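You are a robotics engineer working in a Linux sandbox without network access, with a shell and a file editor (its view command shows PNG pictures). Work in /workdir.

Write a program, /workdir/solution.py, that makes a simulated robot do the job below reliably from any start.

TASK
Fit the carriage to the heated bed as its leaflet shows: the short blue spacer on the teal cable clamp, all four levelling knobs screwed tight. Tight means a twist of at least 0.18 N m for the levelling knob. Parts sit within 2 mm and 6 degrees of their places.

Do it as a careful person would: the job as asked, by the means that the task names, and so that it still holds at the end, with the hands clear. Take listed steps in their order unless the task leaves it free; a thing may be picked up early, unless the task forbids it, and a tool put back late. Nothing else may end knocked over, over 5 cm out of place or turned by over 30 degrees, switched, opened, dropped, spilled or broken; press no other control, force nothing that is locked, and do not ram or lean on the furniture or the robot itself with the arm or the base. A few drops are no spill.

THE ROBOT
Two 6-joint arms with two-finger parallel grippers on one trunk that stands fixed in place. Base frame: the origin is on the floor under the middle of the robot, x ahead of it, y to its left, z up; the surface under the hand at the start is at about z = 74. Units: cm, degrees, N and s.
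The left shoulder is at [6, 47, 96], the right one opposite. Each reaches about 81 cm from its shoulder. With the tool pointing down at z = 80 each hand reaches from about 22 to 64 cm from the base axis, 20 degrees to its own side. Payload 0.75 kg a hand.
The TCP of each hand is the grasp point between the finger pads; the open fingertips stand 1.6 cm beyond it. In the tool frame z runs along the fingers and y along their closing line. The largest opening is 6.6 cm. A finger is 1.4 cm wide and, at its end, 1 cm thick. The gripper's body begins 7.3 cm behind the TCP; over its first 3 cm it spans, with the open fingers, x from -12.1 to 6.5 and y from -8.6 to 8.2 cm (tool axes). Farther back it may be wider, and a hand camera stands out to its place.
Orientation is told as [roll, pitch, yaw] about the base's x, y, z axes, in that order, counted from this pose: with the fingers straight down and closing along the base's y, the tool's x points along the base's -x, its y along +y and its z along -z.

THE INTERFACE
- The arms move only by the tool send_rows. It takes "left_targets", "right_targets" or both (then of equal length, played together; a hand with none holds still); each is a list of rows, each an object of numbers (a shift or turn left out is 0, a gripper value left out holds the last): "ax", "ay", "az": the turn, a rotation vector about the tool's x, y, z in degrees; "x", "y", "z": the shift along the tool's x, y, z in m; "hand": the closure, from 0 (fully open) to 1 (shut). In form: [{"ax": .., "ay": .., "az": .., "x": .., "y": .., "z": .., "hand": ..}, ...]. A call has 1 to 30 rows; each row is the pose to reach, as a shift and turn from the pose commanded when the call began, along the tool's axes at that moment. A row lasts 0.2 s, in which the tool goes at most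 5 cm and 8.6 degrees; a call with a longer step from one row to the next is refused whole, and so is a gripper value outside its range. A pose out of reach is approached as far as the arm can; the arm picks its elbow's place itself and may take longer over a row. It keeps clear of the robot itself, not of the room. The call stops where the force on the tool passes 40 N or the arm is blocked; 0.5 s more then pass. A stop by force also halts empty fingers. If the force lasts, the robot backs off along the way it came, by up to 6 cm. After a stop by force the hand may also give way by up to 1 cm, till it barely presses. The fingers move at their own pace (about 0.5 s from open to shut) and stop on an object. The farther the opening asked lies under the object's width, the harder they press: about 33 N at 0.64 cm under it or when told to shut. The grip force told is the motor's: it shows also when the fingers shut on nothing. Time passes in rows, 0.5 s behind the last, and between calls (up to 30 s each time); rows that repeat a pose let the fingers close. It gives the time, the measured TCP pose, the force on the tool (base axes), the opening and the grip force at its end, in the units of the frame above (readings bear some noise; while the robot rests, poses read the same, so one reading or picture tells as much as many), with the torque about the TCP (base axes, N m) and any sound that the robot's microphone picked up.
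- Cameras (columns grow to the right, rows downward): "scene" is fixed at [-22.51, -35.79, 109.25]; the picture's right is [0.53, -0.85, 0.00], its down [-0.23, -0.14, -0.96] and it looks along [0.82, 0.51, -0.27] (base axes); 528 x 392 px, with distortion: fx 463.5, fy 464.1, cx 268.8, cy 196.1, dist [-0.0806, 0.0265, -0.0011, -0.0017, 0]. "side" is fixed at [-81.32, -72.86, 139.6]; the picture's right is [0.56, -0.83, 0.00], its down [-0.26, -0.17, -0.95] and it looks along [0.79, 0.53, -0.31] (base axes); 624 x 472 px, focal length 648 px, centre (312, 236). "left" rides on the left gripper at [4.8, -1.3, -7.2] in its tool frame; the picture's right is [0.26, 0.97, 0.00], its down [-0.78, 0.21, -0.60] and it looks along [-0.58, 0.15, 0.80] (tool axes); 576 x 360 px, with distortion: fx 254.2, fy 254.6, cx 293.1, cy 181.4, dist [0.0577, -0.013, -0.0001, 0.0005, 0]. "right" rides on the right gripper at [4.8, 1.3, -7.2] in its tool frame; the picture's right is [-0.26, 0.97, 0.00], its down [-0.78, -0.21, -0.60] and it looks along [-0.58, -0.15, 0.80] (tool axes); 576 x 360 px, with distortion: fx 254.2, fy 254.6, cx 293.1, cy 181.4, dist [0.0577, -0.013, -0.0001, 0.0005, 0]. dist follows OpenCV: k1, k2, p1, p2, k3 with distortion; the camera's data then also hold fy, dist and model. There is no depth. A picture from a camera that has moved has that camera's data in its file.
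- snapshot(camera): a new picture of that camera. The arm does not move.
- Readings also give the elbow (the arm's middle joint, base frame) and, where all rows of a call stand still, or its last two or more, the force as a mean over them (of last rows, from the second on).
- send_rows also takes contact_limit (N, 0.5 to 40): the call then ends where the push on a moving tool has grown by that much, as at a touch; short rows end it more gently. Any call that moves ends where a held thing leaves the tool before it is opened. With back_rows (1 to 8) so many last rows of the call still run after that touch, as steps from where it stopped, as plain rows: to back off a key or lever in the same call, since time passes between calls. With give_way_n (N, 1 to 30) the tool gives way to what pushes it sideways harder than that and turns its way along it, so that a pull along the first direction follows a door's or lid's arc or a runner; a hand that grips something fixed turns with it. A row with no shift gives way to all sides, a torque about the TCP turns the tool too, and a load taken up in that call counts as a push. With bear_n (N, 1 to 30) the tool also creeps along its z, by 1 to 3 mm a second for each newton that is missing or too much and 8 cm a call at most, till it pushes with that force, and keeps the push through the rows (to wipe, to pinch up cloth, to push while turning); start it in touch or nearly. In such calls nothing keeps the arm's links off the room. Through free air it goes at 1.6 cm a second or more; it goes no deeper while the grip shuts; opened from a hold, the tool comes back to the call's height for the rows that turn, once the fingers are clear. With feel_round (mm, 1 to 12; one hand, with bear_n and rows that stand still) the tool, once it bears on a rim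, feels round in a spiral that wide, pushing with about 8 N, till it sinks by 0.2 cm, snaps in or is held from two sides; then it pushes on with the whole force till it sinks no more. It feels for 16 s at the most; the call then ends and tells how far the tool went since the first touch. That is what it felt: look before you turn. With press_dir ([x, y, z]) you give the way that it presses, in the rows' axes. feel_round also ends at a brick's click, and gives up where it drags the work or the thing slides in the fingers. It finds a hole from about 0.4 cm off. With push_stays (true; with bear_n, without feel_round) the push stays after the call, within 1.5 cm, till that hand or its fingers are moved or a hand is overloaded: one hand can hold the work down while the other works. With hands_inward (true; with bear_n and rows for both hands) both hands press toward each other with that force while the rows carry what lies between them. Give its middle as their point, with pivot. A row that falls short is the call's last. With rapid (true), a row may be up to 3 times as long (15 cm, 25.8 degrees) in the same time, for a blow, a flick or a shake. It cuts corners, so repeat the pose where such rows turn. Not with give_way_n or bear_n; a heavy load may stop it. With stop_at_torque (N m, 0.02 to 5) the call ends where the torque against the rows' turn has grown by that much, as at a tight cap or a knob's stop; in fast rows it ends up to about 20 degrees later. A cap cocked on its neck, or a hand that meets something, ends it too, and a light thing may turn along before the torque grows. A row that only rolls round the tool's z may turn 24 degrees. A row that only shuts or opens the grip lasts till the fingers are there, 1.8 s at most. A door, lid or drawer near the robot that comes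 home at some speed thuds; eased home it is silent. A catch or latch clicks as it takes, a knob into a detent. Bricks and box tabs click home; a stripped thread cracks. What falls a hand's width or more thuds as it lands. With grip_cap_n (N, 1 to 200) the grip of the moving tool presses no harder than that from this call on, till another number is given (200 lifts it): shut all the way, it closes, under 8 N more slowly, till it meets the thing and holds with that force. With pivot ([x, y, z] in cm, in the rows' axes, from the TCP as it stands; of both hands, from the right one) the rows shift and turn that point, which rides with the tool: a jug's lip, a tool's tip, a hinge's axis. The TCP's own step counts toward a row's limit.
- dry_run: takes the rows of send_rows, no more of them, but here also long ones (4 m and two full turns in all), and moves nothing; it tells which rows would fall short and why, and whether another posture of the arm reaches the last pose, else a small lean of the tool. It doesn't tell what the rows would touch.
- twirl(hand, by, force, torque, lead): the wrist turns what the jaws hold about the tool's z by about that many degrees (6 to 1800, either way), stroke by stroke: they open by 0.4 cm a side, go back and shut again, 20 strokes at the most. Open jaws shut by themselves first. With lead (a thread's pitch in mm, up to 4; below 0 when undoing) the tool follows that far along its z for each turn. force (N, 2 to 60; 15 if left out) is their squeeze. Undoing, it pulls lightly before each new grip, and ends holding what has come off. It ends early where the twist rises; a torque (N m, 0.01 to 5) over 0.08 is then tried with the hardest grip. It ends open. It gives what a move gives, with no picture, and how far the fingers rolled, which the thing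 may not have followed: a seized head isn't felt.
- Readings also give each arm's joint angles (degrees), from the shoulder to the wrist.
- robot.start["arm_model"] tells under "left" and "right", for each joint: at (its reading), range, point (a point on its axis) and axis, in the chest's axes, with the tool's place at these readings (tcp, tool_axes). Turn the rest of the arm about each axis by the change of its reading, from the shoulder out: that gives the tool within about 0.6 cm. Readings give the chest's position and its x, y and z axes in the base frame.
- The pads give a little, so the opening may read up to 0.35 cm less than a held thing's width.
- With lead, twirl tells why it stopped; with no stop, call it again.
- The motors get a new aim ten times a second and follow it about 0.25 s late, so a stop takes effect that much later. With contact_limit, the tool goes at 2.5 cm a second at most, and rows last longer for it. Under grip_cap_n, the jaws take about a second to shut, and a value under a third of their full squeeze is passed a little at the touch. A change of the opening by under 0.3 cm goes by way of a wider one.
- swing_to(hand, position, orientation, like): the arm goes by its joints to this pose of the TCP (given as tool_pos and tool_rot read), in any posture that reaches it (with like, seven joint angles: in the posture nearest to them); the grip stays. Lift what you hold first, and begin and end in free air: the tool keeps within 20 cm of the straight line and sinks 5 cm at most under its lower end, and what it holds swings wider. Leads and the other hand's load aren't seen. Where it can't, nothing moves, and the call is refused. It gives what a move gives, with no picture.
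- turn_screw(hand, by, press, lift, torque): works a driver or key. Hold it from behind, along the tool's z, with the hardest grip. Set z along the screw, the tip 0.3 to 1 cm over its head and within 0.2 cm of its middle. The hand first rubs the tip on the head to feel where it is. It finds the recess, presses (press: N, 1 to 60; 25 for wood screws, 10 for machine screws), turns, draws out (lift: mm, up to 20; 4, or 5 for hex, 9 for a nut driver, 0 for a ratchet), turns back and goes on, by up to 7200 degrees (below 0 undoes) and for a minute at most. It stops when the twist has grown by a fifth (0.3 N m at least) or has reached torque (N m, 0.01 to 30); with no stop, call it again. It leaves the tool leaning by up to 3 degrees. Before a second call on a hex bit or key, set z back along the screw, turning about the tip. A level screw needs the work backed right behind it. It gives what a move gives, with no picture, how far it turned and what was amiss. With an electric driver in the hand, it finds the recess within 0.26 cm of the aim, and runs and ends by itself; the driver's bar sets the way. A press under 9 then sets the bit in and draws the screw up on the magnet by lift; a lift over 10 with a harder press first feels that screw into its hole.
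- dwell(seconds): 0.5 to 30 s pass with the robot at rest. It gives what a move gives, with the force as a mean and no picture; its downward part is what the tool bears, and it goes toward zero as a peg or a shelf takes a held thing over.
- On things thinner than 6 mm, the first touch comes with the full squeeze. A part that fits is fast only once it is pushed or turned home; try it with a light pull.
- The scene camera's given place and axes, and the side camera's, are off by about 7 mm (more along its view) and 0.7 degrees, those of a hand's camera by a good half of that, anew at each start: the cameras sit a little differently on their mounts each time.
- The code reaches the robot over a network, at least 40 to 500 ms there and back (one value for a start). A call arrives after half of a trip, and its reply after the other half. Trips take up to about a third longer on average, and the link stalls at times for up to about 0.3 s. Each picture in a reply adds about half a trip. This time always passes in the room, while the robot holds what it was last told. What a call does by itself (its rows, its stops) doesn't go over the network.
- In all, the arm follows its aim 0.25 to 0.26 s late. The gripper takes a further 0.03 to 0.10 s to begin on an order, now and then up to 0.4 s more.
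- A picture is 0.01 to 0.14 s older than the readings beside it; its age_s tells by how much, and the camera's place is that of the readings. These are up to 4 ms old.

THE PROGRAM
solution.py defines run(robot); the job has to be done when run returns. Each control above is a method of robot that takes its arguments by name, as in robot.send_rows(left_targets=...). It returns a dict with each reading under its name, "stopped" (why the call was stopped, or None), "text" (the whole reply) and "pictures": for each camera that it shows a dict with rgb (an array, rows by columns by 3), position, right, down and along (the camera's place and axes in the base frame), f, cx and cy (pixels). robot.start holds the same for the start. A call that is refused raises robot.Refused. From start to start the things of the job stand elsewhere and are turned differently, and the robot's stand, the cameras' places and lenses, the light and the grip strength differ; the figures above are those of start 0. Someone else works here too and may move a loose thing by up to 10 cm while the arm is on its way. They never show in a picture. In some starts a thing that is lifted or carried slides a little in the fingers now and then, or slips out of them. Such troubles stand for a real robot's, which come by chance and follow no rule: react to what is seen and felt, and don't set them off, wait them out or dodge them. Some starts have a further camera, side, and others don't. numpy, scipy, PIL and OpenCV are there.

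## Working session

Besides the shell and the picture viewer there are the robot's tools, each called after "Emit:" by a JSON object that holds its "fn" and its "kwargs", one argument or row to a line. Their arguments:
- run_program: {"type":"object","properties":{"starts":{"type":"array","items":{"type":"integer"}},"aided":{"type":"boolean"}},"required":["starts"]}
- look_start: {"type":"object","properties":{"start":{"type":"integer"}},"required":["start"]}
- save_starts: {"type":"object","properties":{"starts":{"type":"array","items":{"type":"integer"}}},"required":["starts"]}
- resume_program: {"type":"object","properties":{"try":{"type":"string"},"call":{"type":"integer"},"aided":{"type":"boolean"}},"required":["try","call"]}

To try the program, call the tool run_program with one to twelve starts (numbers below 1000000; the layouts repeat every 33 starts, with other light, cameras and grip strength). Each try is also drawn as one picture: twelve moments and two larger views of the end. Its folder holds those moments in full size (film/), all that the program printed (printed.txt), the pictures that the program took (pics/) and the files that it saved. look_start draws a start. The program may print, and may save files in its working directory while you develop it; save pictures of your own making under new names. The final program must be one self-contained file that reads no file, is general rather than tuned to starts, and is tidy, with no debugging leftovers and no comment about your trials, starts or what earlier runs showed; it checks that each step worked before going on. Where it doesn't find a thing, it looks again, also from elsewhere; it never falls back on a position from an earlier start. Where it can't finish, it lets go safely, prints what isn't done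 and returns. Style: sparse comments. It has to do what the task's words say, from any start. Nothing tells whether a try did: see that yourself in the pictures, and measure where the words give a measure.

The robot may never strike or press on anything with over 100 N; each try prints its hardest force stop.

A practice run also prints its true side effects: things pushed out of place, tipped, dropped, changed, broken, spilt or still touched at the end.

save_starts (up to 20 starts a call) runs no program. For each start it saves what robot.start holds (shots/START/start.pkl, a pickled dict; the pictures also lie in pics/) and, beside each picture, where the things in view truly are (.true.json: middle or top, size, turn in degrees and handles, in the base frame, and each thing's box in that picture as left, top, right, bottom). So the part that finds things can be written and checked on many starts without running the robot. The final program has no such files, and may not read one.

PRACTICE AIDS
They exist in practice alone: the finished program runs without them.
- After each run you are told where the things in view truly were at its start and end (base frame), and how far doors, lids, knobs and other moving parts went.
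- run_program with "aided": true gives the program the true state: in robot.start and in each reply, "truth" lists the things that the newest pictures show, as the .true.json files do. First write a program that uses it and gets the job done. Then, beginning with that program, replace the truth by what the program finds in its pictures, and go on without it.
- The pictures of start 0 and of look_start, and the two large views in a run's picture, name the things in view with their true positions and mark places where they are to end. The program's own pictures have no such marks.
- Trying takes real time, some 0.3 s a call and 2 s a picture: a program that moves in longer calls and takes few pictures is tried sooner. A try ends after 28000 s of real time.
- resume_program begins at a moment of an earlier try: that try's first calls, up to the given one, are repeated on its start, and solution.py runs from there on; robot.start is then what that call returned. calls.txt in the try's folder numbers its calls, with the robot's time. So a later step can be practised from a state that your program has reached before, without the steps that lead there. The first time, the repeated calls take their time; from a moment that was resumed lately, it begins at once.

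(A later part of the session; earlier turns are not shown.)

```bash
cd /workdir && sed -n 1470,1975p solution.py
```

```text
                weight, pull = weight + across, pull + across @ spot
    return np.linalg.solve(weight, pull)


# ---------------------------------------------------------------- the job

THREAD_RUN = 0.44  # how far a knob goes down from its first catch to its seat
TURNING_GRIP = pose((0, 0, TIP), TOOL_DOWN)  # keeps the fingertips well above the carriage
ROLL_LIMIT = 163
AMPLE_TWIST = 0.42  # as read, with the wrist's friction


def seated(kind, screw):
    return Thing(kind, pose(SCREWS[screw] + (kind.seat + kind.height / 2) * UP))


def wound_back(arm, place):
    """A knob at this place, turned so that the hand on it has its wrist wound back."""
    return Thing(KNOB, pose(place, turn(UP, arm.bearing(place) + ROLL_LIMIT)))


class Job(Bench):

    # ---- planning

    def stage(self):
        return STAGE + DECK * UP * len(of(CARRIAGE, self.fitted))

    def stance(self, arm, kind, held, foot, drop, reach, blocks):
        """Cost and bed-frame pose of the best way to stand a held part on a point of the bed."""
        places = np.array([ON_SCREWS @ pose(rotation=turn(UP, a)) for a in (0, 180)]
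                          if kind is CARRIAGE else stances(kind, held, foot))
        tools = self.rig.bed @ places @ inverse(held)
        eyes = (places @ inverse(held) @ inverse(arm.hand))[:, :3, 3]
        costs = strain(arm, tools, reach) + norm(eyes[:, :2]) / 4 + 8 * ramp(eyes[:, 2] - places[:, 2, 3], 7, 3) ** 2
        if kind is KNOB and drop > 0:
            roll = wrist_roll(arm, tools)
            costs += np.where(roll < -20, np.inf, 2 * ramp(roll, 60, -20))
        costs += squeeze(clearance(shifted(tools, -drop * UP), gripper_points(kind.opening), blocks))
        k = cheapest(arm, tools, costs)
        return (np.inf, None) if k is None else (costs[k], places[k])

    def destination(self, arm, kind, held, screws, blocks=()):
        """Cost, pose and screw for a held part; the screw is None where it has to be set down first."""
        if kind is CARRIAGE:
            return *self.stance(arm, kind, held, None, 0, WORK_REACH, blocks), 0
        lean = lean_of(held)
        cost, place = self.stance(arm, kind, held, self.stage(), -0.15, PICK_REACH, blocks)
        options = [(cost / 2 + 14 + max(-32 - lean, lean - 42, 0) / 3, place, None)]
        if kind is KNOB and abs(lean) < 6 and abs(held[0, 3]) < 0.3:
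            held = pose(held[:3, 3], TOOL_DOWN)
        elif kind is KNOB or not -33 < lean < 36:
            screws = []
        for screw in screws:
            tip = SCREWS[screw] + SCREW_TOP * UP
            drop = SCREW_TOP - kind.seat - 0.2 * (kind is not KNOB)
            options.append((*self.stance(arm, kind, held, tip, drop, WORK_REACH, blocks), screw))
        return min(options, key=lambda option: option[0])

    def plan(self, thing, screws):
        """Cost, arm and in-hand pose of the best way to pick a thing up."""
        kind, blocks = thing.kind, self.blocks(but=thing)
        tools, leans = grasps(thing)
        tools[:, 2, 3] -= self.height_error(thing, blocks)
        room = squeeze(clearance(tools, gripper_points(kind.opening), blocks)) + 1.5 * (np.arange(len(tools)) % 2)
        tools[:, 2, 3] += self.height_error(thing, blocks)
        best = (np.inf, None, None)
        for arm in self.rig.arms:
            costs = strain(arm, tools, PICK_REACH) + room + 2 * (arm is not self.working)
            for lean in sorted(set(leans), key=lambda lean: costs[leans == lean].min()):
                k = cheapest(arm, tools, np.where((leans == lean) & (costs < best[0]), costs, np.inf))
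                if k is not None:
                    held = inverse(tools[k]) @ thing.pose
                    cost = costs[k] + self.destination(arm, kind, kind.squared(held), screws)[0]
                    best = min(best, (cost, arm, held), key=lambda option: option[0])
        return best

    def height_error(self, thing, blocks):
        """How far a thing that lies flat seems to be above what bears it."""
        if thing.kind is CARRIAGE or 0.1 < thing.pose[2, 2] < 0.99:
            return 0
        foot = pose(thing.place - thing.kind.rise(thing.pose[:3, 2]) * UP)
        return np.clip(clearance(foot[None], np.zeros((1, 3)), blocks)[0] / 3, -1, 1)

    def choose(self, kind, screws):
        for lookouts in (LOOKOUTS, MORE_LOOKOUTS):
            if not of(kind, self.loose):
                self.mirages = []
                self.survey(lookouts, kind)
        options = []
        for thing in of(kind, self.loose):
            cost, arm, _ = self.plan(thing, screws)
            x, y, _ = carry(inverse(self.home), thing.place)
            cost = min(cost, 60) + 40 * (x > 21.5) + np.hypot(x + 8, y + 3) / 6 + 25 * thing.tries
            options.append((cost, arm, thing))
        if not options:
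            raise Trouble(f"no {kind.name} was found")
        _, arm, thing = min(options, key=lambda option: option[0])
        thing.tries += 1
        return arm or self.nearer(thing.place), thing

    # ---- handling

    def close_on(self, arm, thing, held):
        """Has a last look at a thing from just above it, comes down and grips it."""
        kind = thing.kind
        arm.approach(shifted(thing.pose @ inverse(held), 2.4 * UP), gap=kind.opening)
        view = arm.snap()
        fit = kind.fit(view, inverse(view.camera), thing.pose, spread([0.4, 0.4, 0.25], 2))
        if fit.share < 0.45:
            thing.range = 20
            self.notice(view)
            raise Trouble(f"the {kind.name} is no longer there")
        thing.pose = fit.pose if kind is CARRIAGE else pose(fit.pose[:3, 3], thing.pose[:3, :3])
        goal = thing.pose @ inverse(held)
        for _ in range(3):
            miss = arm.approach(goal, 2.4, free=False)[:3]
            if (np.abs(miss @ goal[:3, :3]) < (0.17, 0.35, 0.25)).all():
                break
            arm.slack.drift(1)
            arm.slack.learn(APPROACH_WAY, arm.aimed - arm.q, APPROACH_WAY * (miss[2] < 0.1))
        held = inverse(arm.tool) @ thing.pose
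        held[1, 3] = 0
        arm.fingers(0)
        if not arm.holds(kind):
            raise Trouble(f"the {kind.name} wasn't caught ({arm.gap:.2f} cm)")
        self.held = Thing(kind, kind.squared(held))

    def pick(self, arm, thing, held):
        self.use(arm)
        self.travel(arm, shifted(thing.pose @ inverse(held), 4.5 * UP), gap=thing.kind.opening, rest=0)
        self.close_on(arm, thing, held)
        self.loose.remove(thing)
        self.origin = thing, arm.tool
        arm.lift(4)
        self.snap(arm)

    def fetch(self, kind, screws):
        """Gets a part into a hand that can fit it: the arm, the part's pose there, and its screw."""
        arm, thing = self.choose(kind, screws)
        for _ in range(4):
            self.inspect(arm, thing)
            self.leave_if_on_screw(thing)
            _, arm, held = self.plan(thing, screws)
            if arm is None:
                raise Trouble(f"there is no way to take hold of a {kind.name}")
            self.pick(arm, thing, held)
            _, place, screw = self.destination(arm, kind, self.held.pose, screws, self.blocks())
            if place is None:
                raise Trouble(f"the {kind.name} can't be brought to the bed")
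            if screw is not None:
                return arm, place, screw
            thing = self.set_down(arm, place)
            arm = self.plan(thing, screws)[1] or arm
        raise Trouble(f"no good hold on a {kind.name} was found")

    def leave_if_on_screw(self, thing):
        aside = norm((SCREWS - carry(inverse(self.rig.bed), thing.place))[:, :2])
        if thing.kind is not CARRIAGE and aside.min() < 0.4 and thing.pose[2, 2] > 0.99:
            if aside.argmin() in self.free_screws(thing.kind):
                self.pending = seated(thing.kind, aside.argmin())
            self.loose.remove(thing)
            raise Trouble(f"the {thing.kind.name} is on a screw already")

    def tool_for(self, place):
        held = self.held.pose
        if self.held.kind is KNOB and abs(lean_of(held)) < 6:
            held = pose(held[:3, 3], TOOL_DOWN)
        return self.rig.bed @ place @ inverse(held)

    def offset(self, arm, place):
        """How far the held thing is from a place: sideways, at the worst of its holes, and upward."""
        holes = SCREWS if self.held.kind is CARRIAGE else -self.held.kind.height / 2 * UP[None]
        miss = carry(inverse(self.rig.bed) @ arm.tool @ self.held.pose, holes) - carry(place, holes)
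        return norm(miss[:, :2]).max(), miss[:, 2]

    def bring(self, arm, place):
        for last in (False, True):
            self.travel(arm, shifted(self.tool_for(place), 2.3 * UP), rest=0)
            arm.approach(shifted(self.tool_for(place), 1.3 * UP))
            if self.sight(arm) or last:
                return
            self.find_bed(arm)

    def align(self, arm, place, tolerance):
        """Holds the thing just over a place; gives its height there."""
        for attempt in range(6):
            arm.approach(shifted(self.tool_for(place), HOVER * UP))
            self.sight(arm)
            aside, above = self.offset(arm, place)
            touching = above.max() < 0.05
            if aside < tolerance + 0.03 * attempt + 0.1 * touching and above.max() < HOVER + 0.35:
                return max(above.mean(), 0)
        raise Trouble(f"the {self.held.kind.name} couldn't be brought over its place")

    def let_go(self, arm):
        arm.ease()
        arm.fingers(min(arm.gap + 1.6, FULL_GAP))
        self.held = self.origin = None
        arm.lift(3.5)

    def set_down(self, arm, place):
        thing = Thing(self.held.kind, pose(carry(self.rig.bed, place[:3, 3])))
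        self.bring(arm, place)
        arm.sink(self.align(arm, place, 0.3) + 0.1)
        self.rig.loosen(0.05, 0.3)
        self.loose.append(thing)
        self.let_go(arm)
        return thing

    def put_back(self, arm):
        thing, tool = self.origin
        arm.lift(2.5)
        self.travel(arm, shifted(tool, 3.4 * UP))
        arm.approach(tool, 2.4, free=False)
        self.loose.append(thing)
        self.pending = None
        self.let_go(arm)

    def lies(self, arm, place, within, below):
        """Whether the held thing, pressed down, is centred on a place and no higher than `below`."""
        self.rig.loosen(0.1, 0.5)
        within += 0.15 * (not self.sight(arm))
        aside, above = self.offset(arm, place)
        return aside < within and above.max() < below

    def lower(self, arm, place, push, depth):
        """Brings the held thing down over the screws' tips till it has gone on by `depth`."""
        self.bring(arm, place)
        for _ in range(3):
            arm.sink(self.align(arm, place, 0.1) + push)
            if self.lies(arm, place, 0.55, -depth):
                return
            arm.seek()
            if self.lies(arm, place, 0.55, -depth):
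                return
            arm.lift(2)
        raise Trouble(f"the {self.held.kind.name} didn't go on")

    def start_thread(self, arm, place):
        """Presses the held knob on its screw's tip and gives it a first turn."""
        self.bring(arm, place)
        for _ in range(4):
            arm.sink(self.align(arm, place, 0.1) + 0.55)
            if self.lies(arm, place, 0.22, 0.25):
                origin, self.origin = self.origin, None  # a threaded knob is not to be put back
                arm.roll(arm.aimed[5] + ROLL_LIMIT)
                if self.lies(arm, place, 0.35, 0.25):
                    return
                arm.ease()
                arm.roll(arm.aimed[5] - ROLL_LIMIT)
                self.origin = origin
            arm.lift(2)
        raise Trouble("the knob didn't take the thread")

    def shows(self, view, part):
        """Whether a picture shows a part in its seat."""
        fit = part.kind.fit(view, inverse(view.camera) @ self.rig.bed, part.pose, spread(0.2, 2))
        miss = fit.pose[:3, 3] - part.place
        miss[2] -= np.clip(miss[2], 0, 0.15 + THREAD_RUN * (not part.tight))
        seen = view.on_bed and fit.share > (0.68 if part.kind is CARRIAGE else 0.45)
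        return seen and norm(miss) < 0.3 and between(fit.pose[:3, 2], UP) < 5

    def views_of(self, arm, part):
        yield self.snap(arm, search=True)
        for aside in (0, 50, -50):
            view = self.look(arm, carry(self.rig.bed, part.place), aside, 6, 9)
            yield view if view.on_bed else self.look(arm, self.rig.bed[:3, 3], aside, 9, 15, search=True)

    def confirm(self, arm):
        """Lists the part that was being fitted as fitted, if a picture shows it so."""
        part, self.pending = self.pending, None
        self.rig.loosen(0.1, 0.5)
        self.fitted.append(part)
        if not any(self.shows(view, part) for view in self.views_of(arm, part)):
            self.fitted.remove(part)
        return part in self.fitted

    def free_screws(self, *kinds):
        taken = [t.place for t in self.fitted if t.kind in kinds]
        return [k for k, screw in enumerate(SCREWS) if all(norm((place - screw)[:2]) > 1 for place in taken)]

    # ---- the leaflet's steps

    def fit_spacer(self, kind):
        screws = [k for k in self.free_screws(TALL, SHORT) if (k == 0) == (kind is SHORT)]
        arm, place, screw = self.fetch(kind, screws)
        self.pending = seated(kind, screw)
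        self.lower(arm, place, 0.8, 0.4)

    def fit_carriage(self, kind):
        for carriage in of(kind, self.loose):
            if norm(self.rig.bed[:3, 3] - self.home[:3, 3]) < 7 and self.plan(carriage, [])[0] > 13:
                self.draw_near(self.nearer(carriage.place))
        arm, seat, _ = self.fetch(kind, [])
        self.pending = Thing(kind, seat)
        self.lower(arm, shifted(seat, (SCREW_TOP - SPACER_TOP) * UP), 0.95, 0.5)

    def fit_knob(self, kind):
        slack = [t for t in of(KNOB, self.fitted) if not t.tight]
        if slack:
            arm = self.return_to(slack[0])
        else:
            arm, place, screw = self.fetch(kind, self.within_reach(self.free_screws(KNOB)))
            self.pending = seated(kind, screw)
            self.start_thread(arm, place)
            self.regrip(arm)
        self.tighten(arm, resists=bool(slack))
        self.pending.tight = True

    def return_to(self, knob):
        """Takes hold of a knob that is on its screw already; gives the arm."""
        self.within_reach([norm(SCREWS - knob.place).argmin()])
        arm = self.nearer(carry(self.rig.bed, knob.place))
        self.look(arm, carry(self.rig.bed, knob.place), 0, 6, 9)
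        thing = wound_back(arm, carry(self.rig.bed, knob.place + THREAD_RUN / 2 * UP))
        self.travel(arm, shifted(thing.pose @ inverse(TURNING_GRIP), 3.5 * UP))
        self.fitted.remove(knob)
        self.pending = knob
        self.close_on(arm, thing, TURNING_GRIP)
        return arm

    def regrip(self, arm):
        """Lifts off the held knob, winds the wrist back and takes hold again."""
        thing = wound_back(arm, carry(arm.tool, self.held.place))
        self.let_go(arm)
        arm.roll(arm.aimed[5] - ROLL_LIMIT)
        self.close_on(arm, thing, TURNING_GRIP)

    def tighten(self, arm, resists):
        """Screws the held knob down, stroke by stroke, till it is firm in a fresh grip."""
        for _ in range(14):
            arm.sink(0.45)
            if resists and self.firm(arm):
                return
            resists = not arm.roll(arm.aimed[5] + ROLL_LIMIT, 12, stop_at_torque=0.13)
            self.regrip(arm)
        raise Trouble("a knob didn't get tight")

    def firm(self, arm):
        """Turns on in small steps; True once the twist is ample."""
        for _ in range(16):
            before = arm.twist
            if not arm.roll(5) or not arm.holds(KNOB):
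                raise Trouble("the hold on the knob was lost")
            if (before + arm.twist) / 2 > AMPLE_TWIST:
                return True
        return False

    # ---- shifting the bed

    def served(self, bed, shifts, screws):
        """For each shift of the bed, which screws one upright hand can reach, along with the stage."""
        def reaches(arm, point, limit):
            return arm.chain.stretch(upright(carry(bed, point + 4.5 * UP), 0) + moves) < limit

        moves = np.zeros((len(shifts), 4, 4))
        moves[:, :3, 3] = shifts
        borne = [carry(inverse(self.home), carry(bed, SCREWS[k]) + shifts)[:, 0] > -13 for k in screws]
        reached = [[reaches(arm, SCREWS[k], WORK_REACH - 0.4) & reaches(arm, STAGE, PICK_REACH - 0.7)
                    for k in screws] for arm in self.rig.arms]
        return (np.any(reached, 0) & borne).T

    def within_reach(self, screws):
        """The screws whose knobs can be fitted now; slides the bed where there are none."""
        for last in (False, False, True):
            now = self.served(self.rig.bed, np.zeros((1, 3)), screws)[0]
            if now.any():
                return [k for k, served in zip(screws, now) if served]
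            if last:
                raise Trouble("a screw is out of reach")
            shifts = grid(np.arange(-11.5, 1, 0.5), np.arange(-9, 4.1, 0.5), [0]) @ self.home[:3, :3].T
            places, doubt = self.home[:3, 3] + shifts, grid((-0.9, 0.9), (-0.9, 0.9), [0])
            count = np.all([self.served(self.home, shifts + d, screws) for d in doubt], 0).sum(1)
            costs = norm(places - self.rig.bed[:3, 3]) - 30 * (count > 0) - 3 * count
            for thing in self.loose:
                costs += 8 * (np.abs(thing.place - places)[:, :2].max(1) < PLATE_HALF + 2.3)
            self.slide(shifted(self.home, shifts[costs.argmin()]), *of(CARRIAGE, self.fitted))

    def draw_near(self, arm):
        """Pulls the bed toward an arm by the nearest spacer, in line with its middle so that it won't turn."""
        bed = self.rig.bed
        spacer = min(of(TALL, self.fitted), key=lambda t: norm(carry(bed, t.place) - arm.chain.shoulder))
        self.slide(shifted(bed, 5 * level(heading(bed[:3, :3] @ spacer.place))), spacer)

    def slide(self, goal, handle):
        """Slides the bed over the board by a part that is fitted to it."""
        kind = handle.kind
        tools = grasps(Thing(kind, self.rig.bed @ handle.pose))[0][::2]
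        ends = goal @ inverse(self.rig.bed) @ tools
        room = squeeze(clearance(tools, gripper_points(kind.opening), self.blocks(but=handle)))
        options = []
        for arm in self.rig.arms:
            costs = strain(arm, tools, PICK_REACH - 0.5) + strain(arm, ends, PICK_REACH - 0.5) + room
            k = cheapest(arm, tools, costs)
            if k is not None:
                options.append((costs[k], arm, inverse(self.rig.bed) @ tools[k]))
        if not options:
            raise Trouble("the bed can't be shifted")
        _, arm, grasp = min(options, key=lambda option: option[0])
        self.use(arm)
        self.travel(arm, shifted(self.rig.bed @ grasp, 3.5 * UP), gap=kind.opening)
        self.sight(arm)
        arm.approach(self.rig.bed @ grasp, 2.4, free=False)
        arm.fingers(0)
        if not arm.holds(kind):
            raise Trouble(f"the {kind.name} wasn't caught")
        grasp = inverse(self.rig.bed) @ arm.tool
        aim = goal @ grasp
        for _ in range(3):
            arm.move(aim, step=0.5)
            miss = difference(goal @ grasp, arm.tool) * (1, 1, 0, 0, 0, 1)
            if norm(miss[:2]) < 0.35 or arm.chain.posture(shifted(aim, miss[:3])) is None:
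                break
            aim = shifted(aim, np.clip(miss[:3], -1.2, 1.2))
        moved = arm.tool @ inverse(grasp)
        skew = turn(UP, heading(moved[:, 0]) - heading(goal[:, 0]))
        self.rig.bed = pose((*moved[:2, 3], goal[2, 3]), skew @ goal[:3, :3])
        self.rig.loosen(0.4, 2)
        arm.ease()
        arm.fingers(kind.opening)
        arm.lift(4)
        if not self.sight(arm):
            self.find_bed(arm)

    # ---- the whole

    def free_hand(self):
        arm = self.working
        if self.origin and arm.holds(self.held.kind):
            self.put_back(arm)
        else:
            self.let_go(arm)

    def recover(self):
        """Frees the hand after a mishap and takes stock of the bed."""
        self.free_hand()
        self.rig.loosen(0.3, 1)
        if self.pending:
            self.confirm(self.working)
        if not self.look(self.working, self.rig.bed[:3, 3], 0, 9, 13).on_bed:
            self.find_bed(self.working)

    def to_do(self):
        """The parts still to be fitted, in the leaflet's order."""
        return [kind for kind, count in COUNTS.items()
                for _ in range(count - sum(t.tight for t in of(kind, self.fitted)))]

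    def next_step(self):
        """Looks round, fits one part, or at the end puts the bed back in its place; False when all is done."""
        away = difference(self.rig.bed, self.home)
        if not self.surveyed:
            self.survey(LOOKOUTS)
        elif self.to_do():
            kind = self.to_do()[0]
            {CARRIAGE: self.fit_carriage, KNOB: self.fit_knob}.get(kind, self.fit_spacer)(kind)
            self.let_go(self.working)
            if not self.confirm(self.working):
                raise Trouble(f"a {kind.name} isn't in its place")
        elif norm(away[:2]) > 3 or abs(away[5]) > 15 * DEG:
            self.slide(self.home, *of(CARRIAGE, self.fitted))
        else:
            return False
        return True

    def work(self):
        mishaps = 0
        for _ in range(60):
            try:
                if mishaps:
                    self.recover()
                if not self.next_step():
                    return
                mishaps = 0
            except Trouble as trouble:
                mishaps += 1
                if mishaps > 7:
                    raise
                print(f"Trying again: {trouble}.")
        raise Trouble("too much went wrong")

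    def withdraw(self):
        """Ends with empty hands, clear of the work."""
        if self.held or self.working.gap < FULL_GAP - 0.3:
            self.free_hand()
        self.park(self.working)


def run(robot):
    job = Job(robot)
    try:
        job.calibrate()
        job.work()
    except Exception as trouble:  # whatever it was, the hands still have to let go
        print(f"Stopped: {trouble}.")
    try:
        job.withdraw()
    except Trouble as trouble:
        print(f"The hands may not be clear: {trouble}.")
    left = ", ".join(kind.name for kind in job.to_do())
    print(f"Not fitted: {left}." if left else "The carriage is fitted and all four knobs are tight.")
```

Emit:
{"fn": "run_program", "kwargs": {
  "starts": [2013,2014,2016,2018,2020,2022,2023,2025,2026,2028,2029,2031],
  "aided": false
}}

```text
start 2013: the program ran to its end; ended at 1561 s after 732 calls; force stops 0; side effects: none; picture: runs/036_start2013/film.png
truly, at the start (base frame, cm): tall spacer middle [64.5, 18.8, 75.7], turned 18.0 degrees; tall spacer middle [59.0, 7.3, 75.7], turned 90.0 degrees; tall spacer middle [52.0, 18.9, 75.7], turned 91.0 degrees; short spacer middle [55.0, 29.6, 75.4], turned -34.0 degrees; bed carriage middle [40.6, -15.4, 76.7], turned 117.0 degrees; levelling knob middle [48.8, 38.3, 75.5], turned 53.0 degrees; levelling knob middle [57.0, 35.1, 75.5], turned -139.0 degrees; levelling knob middle [70.0, 32.5, 74.8], turned -86.0 degrees; levelling knob middle [36.2, 35.1, 75.5], turned -125.0 degrees; heated bed middle [46.9, 5.5, 76.5], turned -90.0 degrees; heated bed kit board middle [49.0, 5.5, 74.9], turned -90.0 degrees
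truly, at the end (base frame, cm): tall spacer middle [54.0, -0.3, 76.2], turned 12.0 degrees; tall spacer middle [42.0, -0.1, 76.2], turned 20.0 degrees; tall spacer middle [42.3, 14.4, 76.2], turned -70.0 degrees; short spacer middle [54.3, 14.1, 76.5], turned -155.0 degrees; bed carriage middle [48.2, 7.0, 78.2], turned 89.0 degrees; levelling knob middle [54.2, 14.1, 78.2], turned 149.0 degrees; levelling knob middle [42.0, 0.0, 78.2], turned -61.0 degrees; levelling knob middle [54.0, -0.3, 78.2], turned -79.0 degrees; levelling knob middle [42.3, 14.4, 78.2], turned 13.0 degrees; heated bed middle [48.5, 7.0, 76.5], turned -91.0 degrees; heated bed kit board middle [49.2, 5.4, 74.9], turned -90.0 degrees
Trying again: the tall spacer is no longer there.
Trying again: the right arm was stopped: stopped in row 6 (right hand): the held thing left the tool; the commanded pose is now the measured one.
The carriage is fitted and all four knobs are tight.

start 2014: the program ran to its end; ended at 1775 s after 730 calls; force stops 0; side effects: none; picture: runs/036_start2014/film.png
truly, at the start (base frame, cm): tall spacer middle [26.1, 26.7, 74.8], turned -89.0 degrees; tall spacer middle [53.7, -2.4, 75.7], turned -128.0 degrees; tall spacer middle [57.1, -5.4, 75.7], turned -86.0 degrees; short spacer middle [50.6, 23.9, 75.4], turned -66.0 degrees; bed carriage middle [42.6, -30.8, 76.3], turned 157.0 degrees; levelling knob middle [40.7, 17.6, 75.5], turned -63.0 degrees; levelling knob middle [42.8, 30.6, 75.5], turned 179.0 degrees; levelling knob middle [27.0, 17.7, 74.9], turned -167.0 degrees; levelling knob middle [58.4, 5.6, 75.5], turned 16.0 degrees; heated bed middle [41.9, 0.5, 76.5], turned -90.0 degrees; heated bed kit board middle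 [44.0, 0.5, 74.9], turned -90.0 degrees
truly, at the end (base frame, cm): tall spacer middle [36.2, 7.7, 76.2], turned 76.0 degrees; tall spacer middle [48.4, -6.6, 76.2], turned 168.0 degrees; tall spacer middle [36.4, -6.8, 76.2], turned 158.0 degrees; short spacer middle [48.2, 7.8, 76.5], turned -148.0 degrees; bed carriage middle [42.3, 0.5, 78.2], turned -89.0 degrees; levelling knob middle [48.2, 7.8, 78.2], turned 42.0 degrees; levelling knob middle [36.4, -6.8, 78.2], turned -133.0 degrees; levelling knob middle [36.2, 7.6, 78.2], turned 85.0 degrees; levelling knob middle [48.4, -6.6, 78.2], turned 128.0 degrees; heated bed middle [42.7, 0.5, 76.5], turned -89.0 degrees; heated bed kit board middle [44.2, 0.5, 74.9], turned -90.0 degrees
Trying again: the levelling knob wasn't caught (0.00 cm).
Trying again: what looked like a levelling knob isn't one.
The carriage is fitted and all four knobs are tight.

start 2016: the program ran to its end; ended at 1461 s after 684 calls; force stops 0; side effects: none; picture: runs/036_start2016/film.png
truly, at the start (base frame, cm): tall spacer middle [43.5, 26.0, 75.7], turned 142.0 degrees; tall spacer middle [56.5, 6.3, 75.7], turned 132.0 degrees; tall spacer middle [56.5, -1.4, 75.7], turned -109.0 degrees; short spacer middle [52.0, 31.3, 75.4], turned 50.0 degrees; bed carriage middle [35.0, -18.4, 76.6], turned -115.0 degrees; levelling knob middle [59.7, 28.6, 75.5], turned -76.0 degrees; levelling knob middle [27.1, 22.6, 74.9], turned -120.0 degrees; levelling knob middle [54.6, 22.4, 75.5], turned 168.0 degrees; levelling knob middle [33.5, 22.2, 75.5], turned -11.0 degrees; heated bed middle [41.9, 5.5, 76.5], turned -90.0 degrees; heated bed kit board middle [44.0, 5.5, 74.9], turned -90.0 degrees
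truly, at the end (base frame, cm): tall spacer middle [36.1, 12.9, 76.2], turned -20.0 degrees; tall spacer middle [35.9, -1.5, 76.2], turned 46.0 degrees; tall spacer middle [48.0, -1.6, 76.2], turned -153.0 degrees; short spacer middle [48.0, 12.7, 76.5], turned -161.0 degrees; bed carriage middle [41.9, 5.6, 78.2], turned 89.0 degrees; levelling knob middle [47.9, -1.6, 78.2], turned -134.0 degrees; levelling knob middle [36.1, 12.9, 78.2], turned 97.0 degrees; levelling knob middle [35.9, -1.5, 78.2], turned -50.0 degrees; levelling knob middle [48.1, 12.8, 78.2], turned 90.0 degrees; heated bed middle [42.4, 5.6, 76.5], turned -91.0 degrees; heated bed kit board middle [44.1, 5.4, 74.9], turned -90.0 degrees
The carriage is fitted and all four knobs are tight.

start 2018: the program ran to its end; ended at 1666 s after 705 calls; force stops 0; side effects: none; picture: runs/036_start2018/film.png
truly, at the start (base frame, cm): tall spacer middle [50.7, 37.9, 75.7], turned -139.0 degrees; tall spacer middle [35.8, 24.0, 75.7], turned 172.0 degrees; tall spacer middle [53.7, -8.6, 75.7], turned -168.0 degrees; short spacer middle [46.0, 35.3, 75.4], turned -28.0 degrees; bed carriage middle [33.9, -18.9, 76.5], turned -76.0 degrees; levelling knob middle [28.8, 21.5, 75.5], turned 18.0 degrees; levelling knob middle [55.5, 10.4, 75.5], turned 72.0 degrees; levelling knob middle [38.1, 37.7, 75.5], turned 41.0 degrees; levelling knob middle [64.9, 32.6, 74.8], turned -81.0 degrees; heated bed middle [41.9, 5.5, 76.5], turned -90.0 degrees; heated bed kit board middle [44.0, 5.5, 74.9], turned -90.0 degrees
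truly, at the end (base frame, cm): tall spacer middle [48.0, -1.5, 76.2], turned -108.0 degrees; tall spacer middle [36.1, 13.1, 76.2], turned 9.0 degrees; tall spacer middle [35.9, -1.4, 76.2], turned -56.0 degrees; short spacer middle [48.1, 12.9, 76.5], turned 122.0 degrees; bed carriage middle [42.0, 5.8, 78.2], turned -91.0 degrees; levelling knob middle [48.1, 12.9, 78.2], turned 49.0 degrees; levelling knob middle [36.0, -1.4, 78.2], turned -25.0 degrees; levelling knob middle [36.1, 13.0, 78.2], turned -177.0 degrees; levelling knob middle [48.0, -1.5, 78.2], turned -162.0 degrees; heated bed middle [42.4, 5.8, 76.5], turned -90.0 degrees; heated bed kit board middle [44.2, 5.4, 74.9], turned -90.0 degrees
Trying again: the tall spacer is no longer there.
Trying again: the tall spacer is no longer there.
The carriage is fitted and all four knobs are tight.

start 2020: the program ran to its end; ended at 1436 s after 665 calls; force stops 0; side effects: none; picture: runs/036_start2020/film.png
truly, at the start (base frame, cm): tall spacer middle [48.2, 29.0, 75.7], turned -141.0 degrees; tall spacer middle [39.5, 34.3, 75.7], turned -125.0 degrees; tall spacer middle [58.1, 8.5, 75.7], turned -60.0 degrees; short spacer middle [54.2, 10.0, 75.4], turned 114.0 degrees; bed carriage middle [39.2, -21.1, 76.9], turned -101.0 degrees; levelling knob middle [31.7, 31.2, 75.5], turned 163.0 degrees; levelling knob middle [37.8, 23.9, 75.5], turned -111.0 degrees; levelling knob middle [59.8, 17.6, 75.5], turned 100.0 degrees; levelling knob middle [55.1, 28.3, 75.5], turned -177.0 degrees; heated bed middle [41.9, 0.5, 76.5], turned -90.0 degrees; heated bed kit board middle [44.0, 0.5, 74.9], turned -90.0 degrees; heated bed leaflet middle [73.7, -0.2, 87.3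], turned -89.0 degrees
truly, at the end (base frame, cm): tall spacer middle [36.3, 7.4, 76.2], turned 50.0 degrees; tall spacer middle [48.7, -6.7, 76.2], turned -179.0 degrees; tall spacer middle [36.6, -7.0, 76.2], turned -128.0 degrees; short spacer middle [48.3, 7.7, 76.5], turned 135.0 degrees; bed carriage middle [42.6, 0.4, 78.2], turned 92.0 degrees; levelling knob middle [48.3, 7.7, 78.2], turned -93.0 degrees; levelling knob middle [36.3, 7.4, 78.2], turned 36.0 degrees; levelling knob middle [48.7, -6.7, 78.2], turned -128.0 degrees; levelling knob middle [36.7, -7.0, 78.2], turned -72.0 degrees; heated bed middle [42.9, 0.4, 76.5], turned -88.0 degrees; heated bed kit board middle [44.2, 0.5, 74.9], turned -90.0 degrees
Trying again: the tall spacer is no longer there.
The carriage is fitted and all four knobs are tight.

start 2022: the program ran to its end; ended at 1632 s after 743 calls; force stops 0; side effects: none; picture: runs/036_start2022/film.png
truly, at the start (base frame, cm): tall spacer middle [34.7, 11.7, 75.7], turned 169.0 degrees; tall spacer middle [54.4, 5.5, 75.7], turned 27.0 degrees; tall spacer middle [52.2, 18.6, 75.7], turned -179.0 degrees; short spacer middle [26.5, 33.7, 74.6], turned -177.0 degrees; bed carriage middle [40.6, -24.7, 76.8], turned 21.0 degrees; levelling knob middle [55.2, 31.4, 75.5], turned 31.0 degrees; levelling knob middle [46.8, 25.8, 75.5], turned -92.0 degrees; levelling knob middle [36.6, 33.3, 75.5], turned 127.0 degrees; levelling knob middle [67.2, 27.0, 74.8], turned -172.0 degrees; heated bed middle [41.9, 0.5, 76.5], turned -90.0 degrees; heated bed kit board middle [44.0, 0.5, 74.9], turned -90.0 degrees; heated bed leaflet middle [76.8, -3.4, 87.3], turned -84.0 degrees
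truly, at the end (base frame, cm): tall spacer middle [36.1, 8.1, 76.2], turned -17.0 degrees; tall spacer middle [36.0, -6.3, 76.2], turned -43.0 degrees; tall spacer middle [48.0, -6.3, 76.2], turned -170.0 degrees; short spacer middle [48.1, 8.1, 76.5], turned 11.0 degrees; bed carriage middle [42.1, 0.9, 78.2], turned -90.0 degrees; levelling knob middle [48.0, 8.1, 78.2], turned 133.0 degrees; levelling knob middle [36.0, -6.3, 78.2], turned -5.0 degrees; levelling knob middle [36.0, 8.1, 78.2], turned -86.0 degrees; levelling knob middle [48.0, -6.3, 78.2], turned -49.0 degrees; heated bed middle [42.4, 0.9, 76.5], turned -90.0 degrees; heated bed kit board middle [44.2, 0.5, 74.9], turned -90.0 degrees
Trying again: the knob didn't take the thread.
The carriage is fitted and all four knobs are tight.

start 2023: the program ran to its end; ended at 1731 s after 682 calls; force stops 0; side effects: none; picture: runs/036_start2023/film.png
truly, at the start (base frame, cm): tall spacer middle [33.1, 40.2, 75.7], turned 145.0 degrees; tall spacer middle [26.7, 42.4, 74.8], turned 88.0 degrees; tall spacer middle [41.0, 27.7, 75.7], turned -110.0 degrees; short spacer middle [26.2, 29.2, 74.6], turned -118.0 degrees; bed carriage middle [50.8, -13.1, 76.9], turned -14.0 degrees; levelling knob middle [41.7, 41.4, 75.5], turned -152.0 degrees; levelling knob middle [46.8, 25.7, 75.5], turned -145.0 degrees; levelling knob middle [55.3, 17.5, 75.5], turned 112.0 degrees; levelling knob middle [48.3, 39.6, 75.5], turned 171.0 degrees; heated bed middle [41.9, 10.5, 76.5], turned -90.0 degrees; heated bed kit board middle [44.0, 10.5, 74.9], turned -90.0 degrees
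truly, at the end (base frame, cm): tall spacer middle [35.4, 17.4, 76.2], turned -15.0 degrees; tall spacer middle [47.7, 3.2, 76.2], turned 126.0 degrees; tall spacer middle [35.7, 3.0, 76.2], turned -135.0 degrees; bed carriage middle [41.5, 10.3, 78.2], turned 91.0 degrees; levelling knob middle [35.4, 17.4, 78.2], turned 0.0 degrees; levelling knob middle [47.4, 17.6, 78.2], turned -34.0 degrees; levelling knob middle [47.7, 3.2, 78.2], turned 110.0 degrees; levelling knob middle [35.7, 3.0, 78.2], turned -57.0 degrees; heated bed middle [42.0, 10.3, 76.5], turned -89.0 degrees; heated bed kit board middle [44.2, 10.2, 74.9], turned -90.0 degrees
Trying again: the tall spacer is no longer there.
The carriage is fitted and all four knobs are tight.

start 2025: the program ran to its end; ended at 1601 s after 681 calls; force stops 0; side effects: none; picture: runs/036_start2025/film.png
truly, at the start (base frame, cm): tall spacer middle [61.8, 8.4, 74.9], turned -14.0 degrees; tall spacer middle [48.6, 32.6, 75.7], turned 146.0 degrees; tall spacer middle [39.4, 19.0, 75.7], turned 159.0 degrees; short spacer middle [54.4, 33.5, 75.4], turned -38.0 degrees; bed carriage middle [39.6, -23.1, 76.9], turned 29.0 degrees; levelling knob middle [27.2, 8.4, 75.2], turned -90.0 degrees; levelling knob middle [28.5, -1.9, 75.5], turned 29.0 degrees; levelling knob middle [32.3, 30.4, 75.5], turned -26.0 degrees; levelling knob middle [56.1, 25.0, 75.5], turned 109.0 degrees; heated bed middle [41.9, 0.5, 76.5], turned -90.0 degrees; heated bed kit board middle [44.0, 0.5, 74.9], turned -90.0 degrees
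truly, at the end (base frame, cm): tall spacer middle [48.2, -6.6, 76.2], turned -47.0 degrees; tall spacer middle [36.2, -6.9, 76.2], turned 47.0 degrees; tall spacer middle [35.9, 7.5, 76.2], turned -9.0 degrees; bed carriage middle [42.1, 0.4, 78.2], turned -89.0 degrees; levelling knob middle [35.9, 7.5, 78.2], turned 157.0 degrees; levelling knob middle [36.2, -6.9, 78.2], turned -153.0 degrees; levelling knob middle [47.9, 7.7, 78.2], turned 85.0 degrees; levelling knob middle [48.2, -6.7, 78.2], turned 131.0 degrees; heated bed middle [42.5, 0.4, 76.5], turned -89.0 degrees; heated bed kit board middle [44.1, 0.5, 74.9], turned -90.0 degrees
Trying again: the tall spacer is no longer there.
The carriage is fitted and all four knobs are tight.

start 2026: the program ran to its end; ended at 1518 s after 692 calls; force stops 0; side effects: none; picture: runs/036_start2026/film.png
truly, at the start (base frame, cm): tall spacer middle [35.4, 21.5, 75.7], turned 13.0 degrees; tall spacer middle [54.1, 17.9, 75.7], turned 117.0 degrees; tall spacer middle [59.1, 20.0, 75.7], turned 146.0 degrees; short spacer middle [56.5, 28.0, 75.4], turned -14.0 degrees; bed carriage middle [46.0, -23.8, 76.9], turned -95.0 degrees; levelling knob middle [26.9, 12.3, 74.9], turned 142.0 degrees; levelling knob middle [47.7, 30.6, 75.5], turned -4.0 degrees; levelling knob middle [34.0, 32.5, 75.5], turned 77.0 degrees; levelling knob middle [41.7, 27.2, 75.5], turned -84.0 degrees; heated bed middle [41.9, 0.5, 76.5], turned -90.0 degrees; heated bed kit board middle [44.0, 0.5, 74.9], turned -90.0 degrees
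truly, at the end (base frame, cm): tall spacer middle [36.1, 7.3, 76.2], turned -150.0 degrees; tall spacer middle [36.4, -7.2, 76.2], turned 128.0 degrees; tall spacer middle [48.4, -6.9, 76.2], turned 87.0 degrees; short spacer middle [48.0, 7.5, 76.5], turned -83.0 degrees; bed carriage middle [42.3, 0.1, 78.2], turned -89.0 degrees; levelling knob middle [48.1, 7.5, 78.2], turned -68.0 degrees; levelling knob middle [48.4, -6.9, 78.2], turned 5.0 degrees; levelling knob middle [36.4, -7.2, 78.2], turned 168.0 degrees; levelling knob middle [36.1, 7.2, 78.2], turned 66.0 degrees; heated bed middle [42.6, 0.2, 76.5], turned -89.0 degrees; heated bed kit board middle [44.2, 0.5, 74.9], turned -90.0 degrees
The carriage is fitted and all four knobs are tight.

start 2028: the program ran to its end; ended at 1861 s after 790 calls; force stops 0; side effects: none; picture: runs/036_start2028/film.png
truly, at the start (base frame, cm): tall spacer middle [29.2, 0.6, 75.7], turned -18.0 degrees; tall spacer middle [32.1, 33.0, 75.7], turned -176.0 degrees; tall spacer middle [28.2, 11.3, 75.7], turned 7.0 degrees; short spacer middle [39.2, 23.9, 75.4], turned -50.0 degrees; bed carriage middle [43.6, -25.3, 76.3], turned 179.0 degrees; levelling knob middle [59.9, 3.5, 75.5], turned -105.0 degrees; levelling knob middle [33.1, 39.2, 75.5], turned 134.0 degrees; levelling knob middle [58.5, 10.3, 75.5], turned 25.0 degrees; levelling knob middle [53.8, 31.6, 75.5], turned -155.0 degrees; heated bed middle [41.9, 5.5, 76.5], turned -90.0 degrees; heated bed kit board middle [44.0, 5.5, 74.9], turned -90.0 degrees
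truly, at the end (base frame, cm): tall spacer middle [36.3, 13.3, 76.2], turned 91.0 degrees; tall spacer middle [47.9, -1.4, 76.2], turned -160.0 degrees; tall spacer middle [35.9, -1.1, 76.2], turned -68.0 degrees; short spacer middle [48.2, 13.0, 76.5], turned 99.0 degrees; bed carriage middle [42.0, 5.9, 78.2], turned 89.0 degrees; levelling knob middle [35.9, -1.1, 78.2], turned 27.0 degrees; levelling knob middle [47.9, -1.4, 78.2], turned -137.0 degrees; levelling knob middle [36.2, 13.3, 78.2], turned -40.0 degrees; levelling knob middle [48.2, 13.0, 78.2], turned -25.0 degrees; heated bed middle [42.5, 5.9, 76.5], turned -91.0 degrees; heated bed kit board middle [44.2, 5.4, 74.9], turned -90.0 degrees
Trying again: the levelling knob is no longer there.
Trying again: the knob didn't take the thread.
The carriage is fitted and all four knobs are tight.

start 2029: the program ran to its end; ended at 1432 s after 653 calls; force stops 0; side effects: none; picture: runs/036_start2029/film.png
truly, at the start (base frame, cm): tall spacer middle [36.2, 30.0, 75.7], turned 7.0 degrees; tall spacer middle [52.4, 13.5, 75.7], turned 115.0 degrees; tall spacer middle [45.0, 17.6, 75.7], turned -156.0 degrees; short spacer middle [49.0, 20.5, 75.4], turned -174.0 degrees; bed carriage middle [49.4, -19.5, 76.9], turned 100.0 degrees; levelling knob middle [28.9, -5.0, 75.5], turned 6.0 degrees; levelling knob middle [52.3, 33.2, 75.5], turned 4.0 degrees; levelling knob middle [55.8, 23.0, 75.5], turned 166.0 degrees; levelling knob middle [28.9, 22.9, 75.5], turned 128.0 degrees; heated bed middle [41.9, 0.5, 76.5], turned -90.0 degrees; heated bed kit board middle [44.0, 0.5, 74.9], turned -90.0 degrees
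truly, at the end (base frame, cm): tall spacer middle [46.8, -8.3, 76.2], turned -52.0 degrees; tall spacer middle [34.9, -8.0, 76.2], turned 57.0 degrees; tall spacer middle [35.1, 6.3, 76.2], turned 32.0 degrees; short spacer middle [47.1, 6.1, 76.5], turned 95.0 degrees; bed carriage middle [41.0, -1.0, 78.2], turned 89.0 degrees; levelling knob middle [34.9, -8.0, 78.2], turned 176.0 degrees; levelling knob middle [46.9, -8.2, 78.2], turned 37.0 degrees; levelling knob middle [47.1, 6.2, 78.2], turned -68.0 degrees; levelling knob middle [35.1, 6.4, 78.2], turned -89.0 degrees; heated bed middle [41.4, -0.9, 76.5], turned -91.0 degrees; heated bed kit board middle [44.2, 0.5, 74.9], turned -90.0 degrees
The carriage is fitted and all four knobs are tight.

start 2031: the program ran to its end; ended at 1475 s after 704 calls; force stops 0; side effects: none; picture: runs/036_start2031/film.png
truly, at the start (base frame, cm): tall spacer middle [52.5, 29.7, 75.7], turned -167.0 degrees; tall spacer middle [66.2, 27.1, 74.9], turned -129.0 degrees; tall spacer middle [30.9, 24.3, 74.9], turned 71.0 degrees; short spacer middle [40.6, 21.4, 75.4], turned -66.0 degrees; bed carriage middle [45.8, -29.5, 76.4], turned 32.0 degrees; levelling knob middle [34.9, 16.8, 75.5], turned 27.0 degrees; levelling knob middle [47.2, 31.1, 75.5], turned 177.0 degrees; levelling knob middle [46.8, 19.8, 75.5], turned 39.0 degrees; levelling knob middle [60.4, 5.7, 75.5], turned -126.0 degrees; heated bed middle [46.9, 0.5, 76.5], turned -90.0 degrees; heated bed kit board middle [49.0, 0.5, 74.9], turned -90.0 degrees
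truly, at the end (base frame, cm): tall spacer middle [40.5, -6.5, 76.2], turned -115.0 degrees; tall spacer middle [52.5, -6.8, 76.2], turned 80.0 degrees; tall spacer middle [40.9, 7.9, 76.2], turned 164.0 degrees; short spacer middle [52.8, 7.6, 76.5], turned -149.0 degrees; bed carriage middle [46.7, 0.5, 78.2], turned -92.0 degrees; levelling knob middle [40.9, 7.9, 78.2], turned 179.0 degrees; levelling knob middle [40.5, -6.5, 78.2], turned -98.0 degrees; levelling knob middle [52.9, 7.6, 78.2], turned 142.0 degrees; levelling knob middle [52.5, -6.8, 78.2], turned -173.0 degrees; heated bed middle [47.1, 0.5, 76.5], turned -91.0 degrees; heated bed kit board middle [49.2, 0.5, 74.9], turned -90.0 degrees
The carriage is fitted and all four knobs are tight.
```

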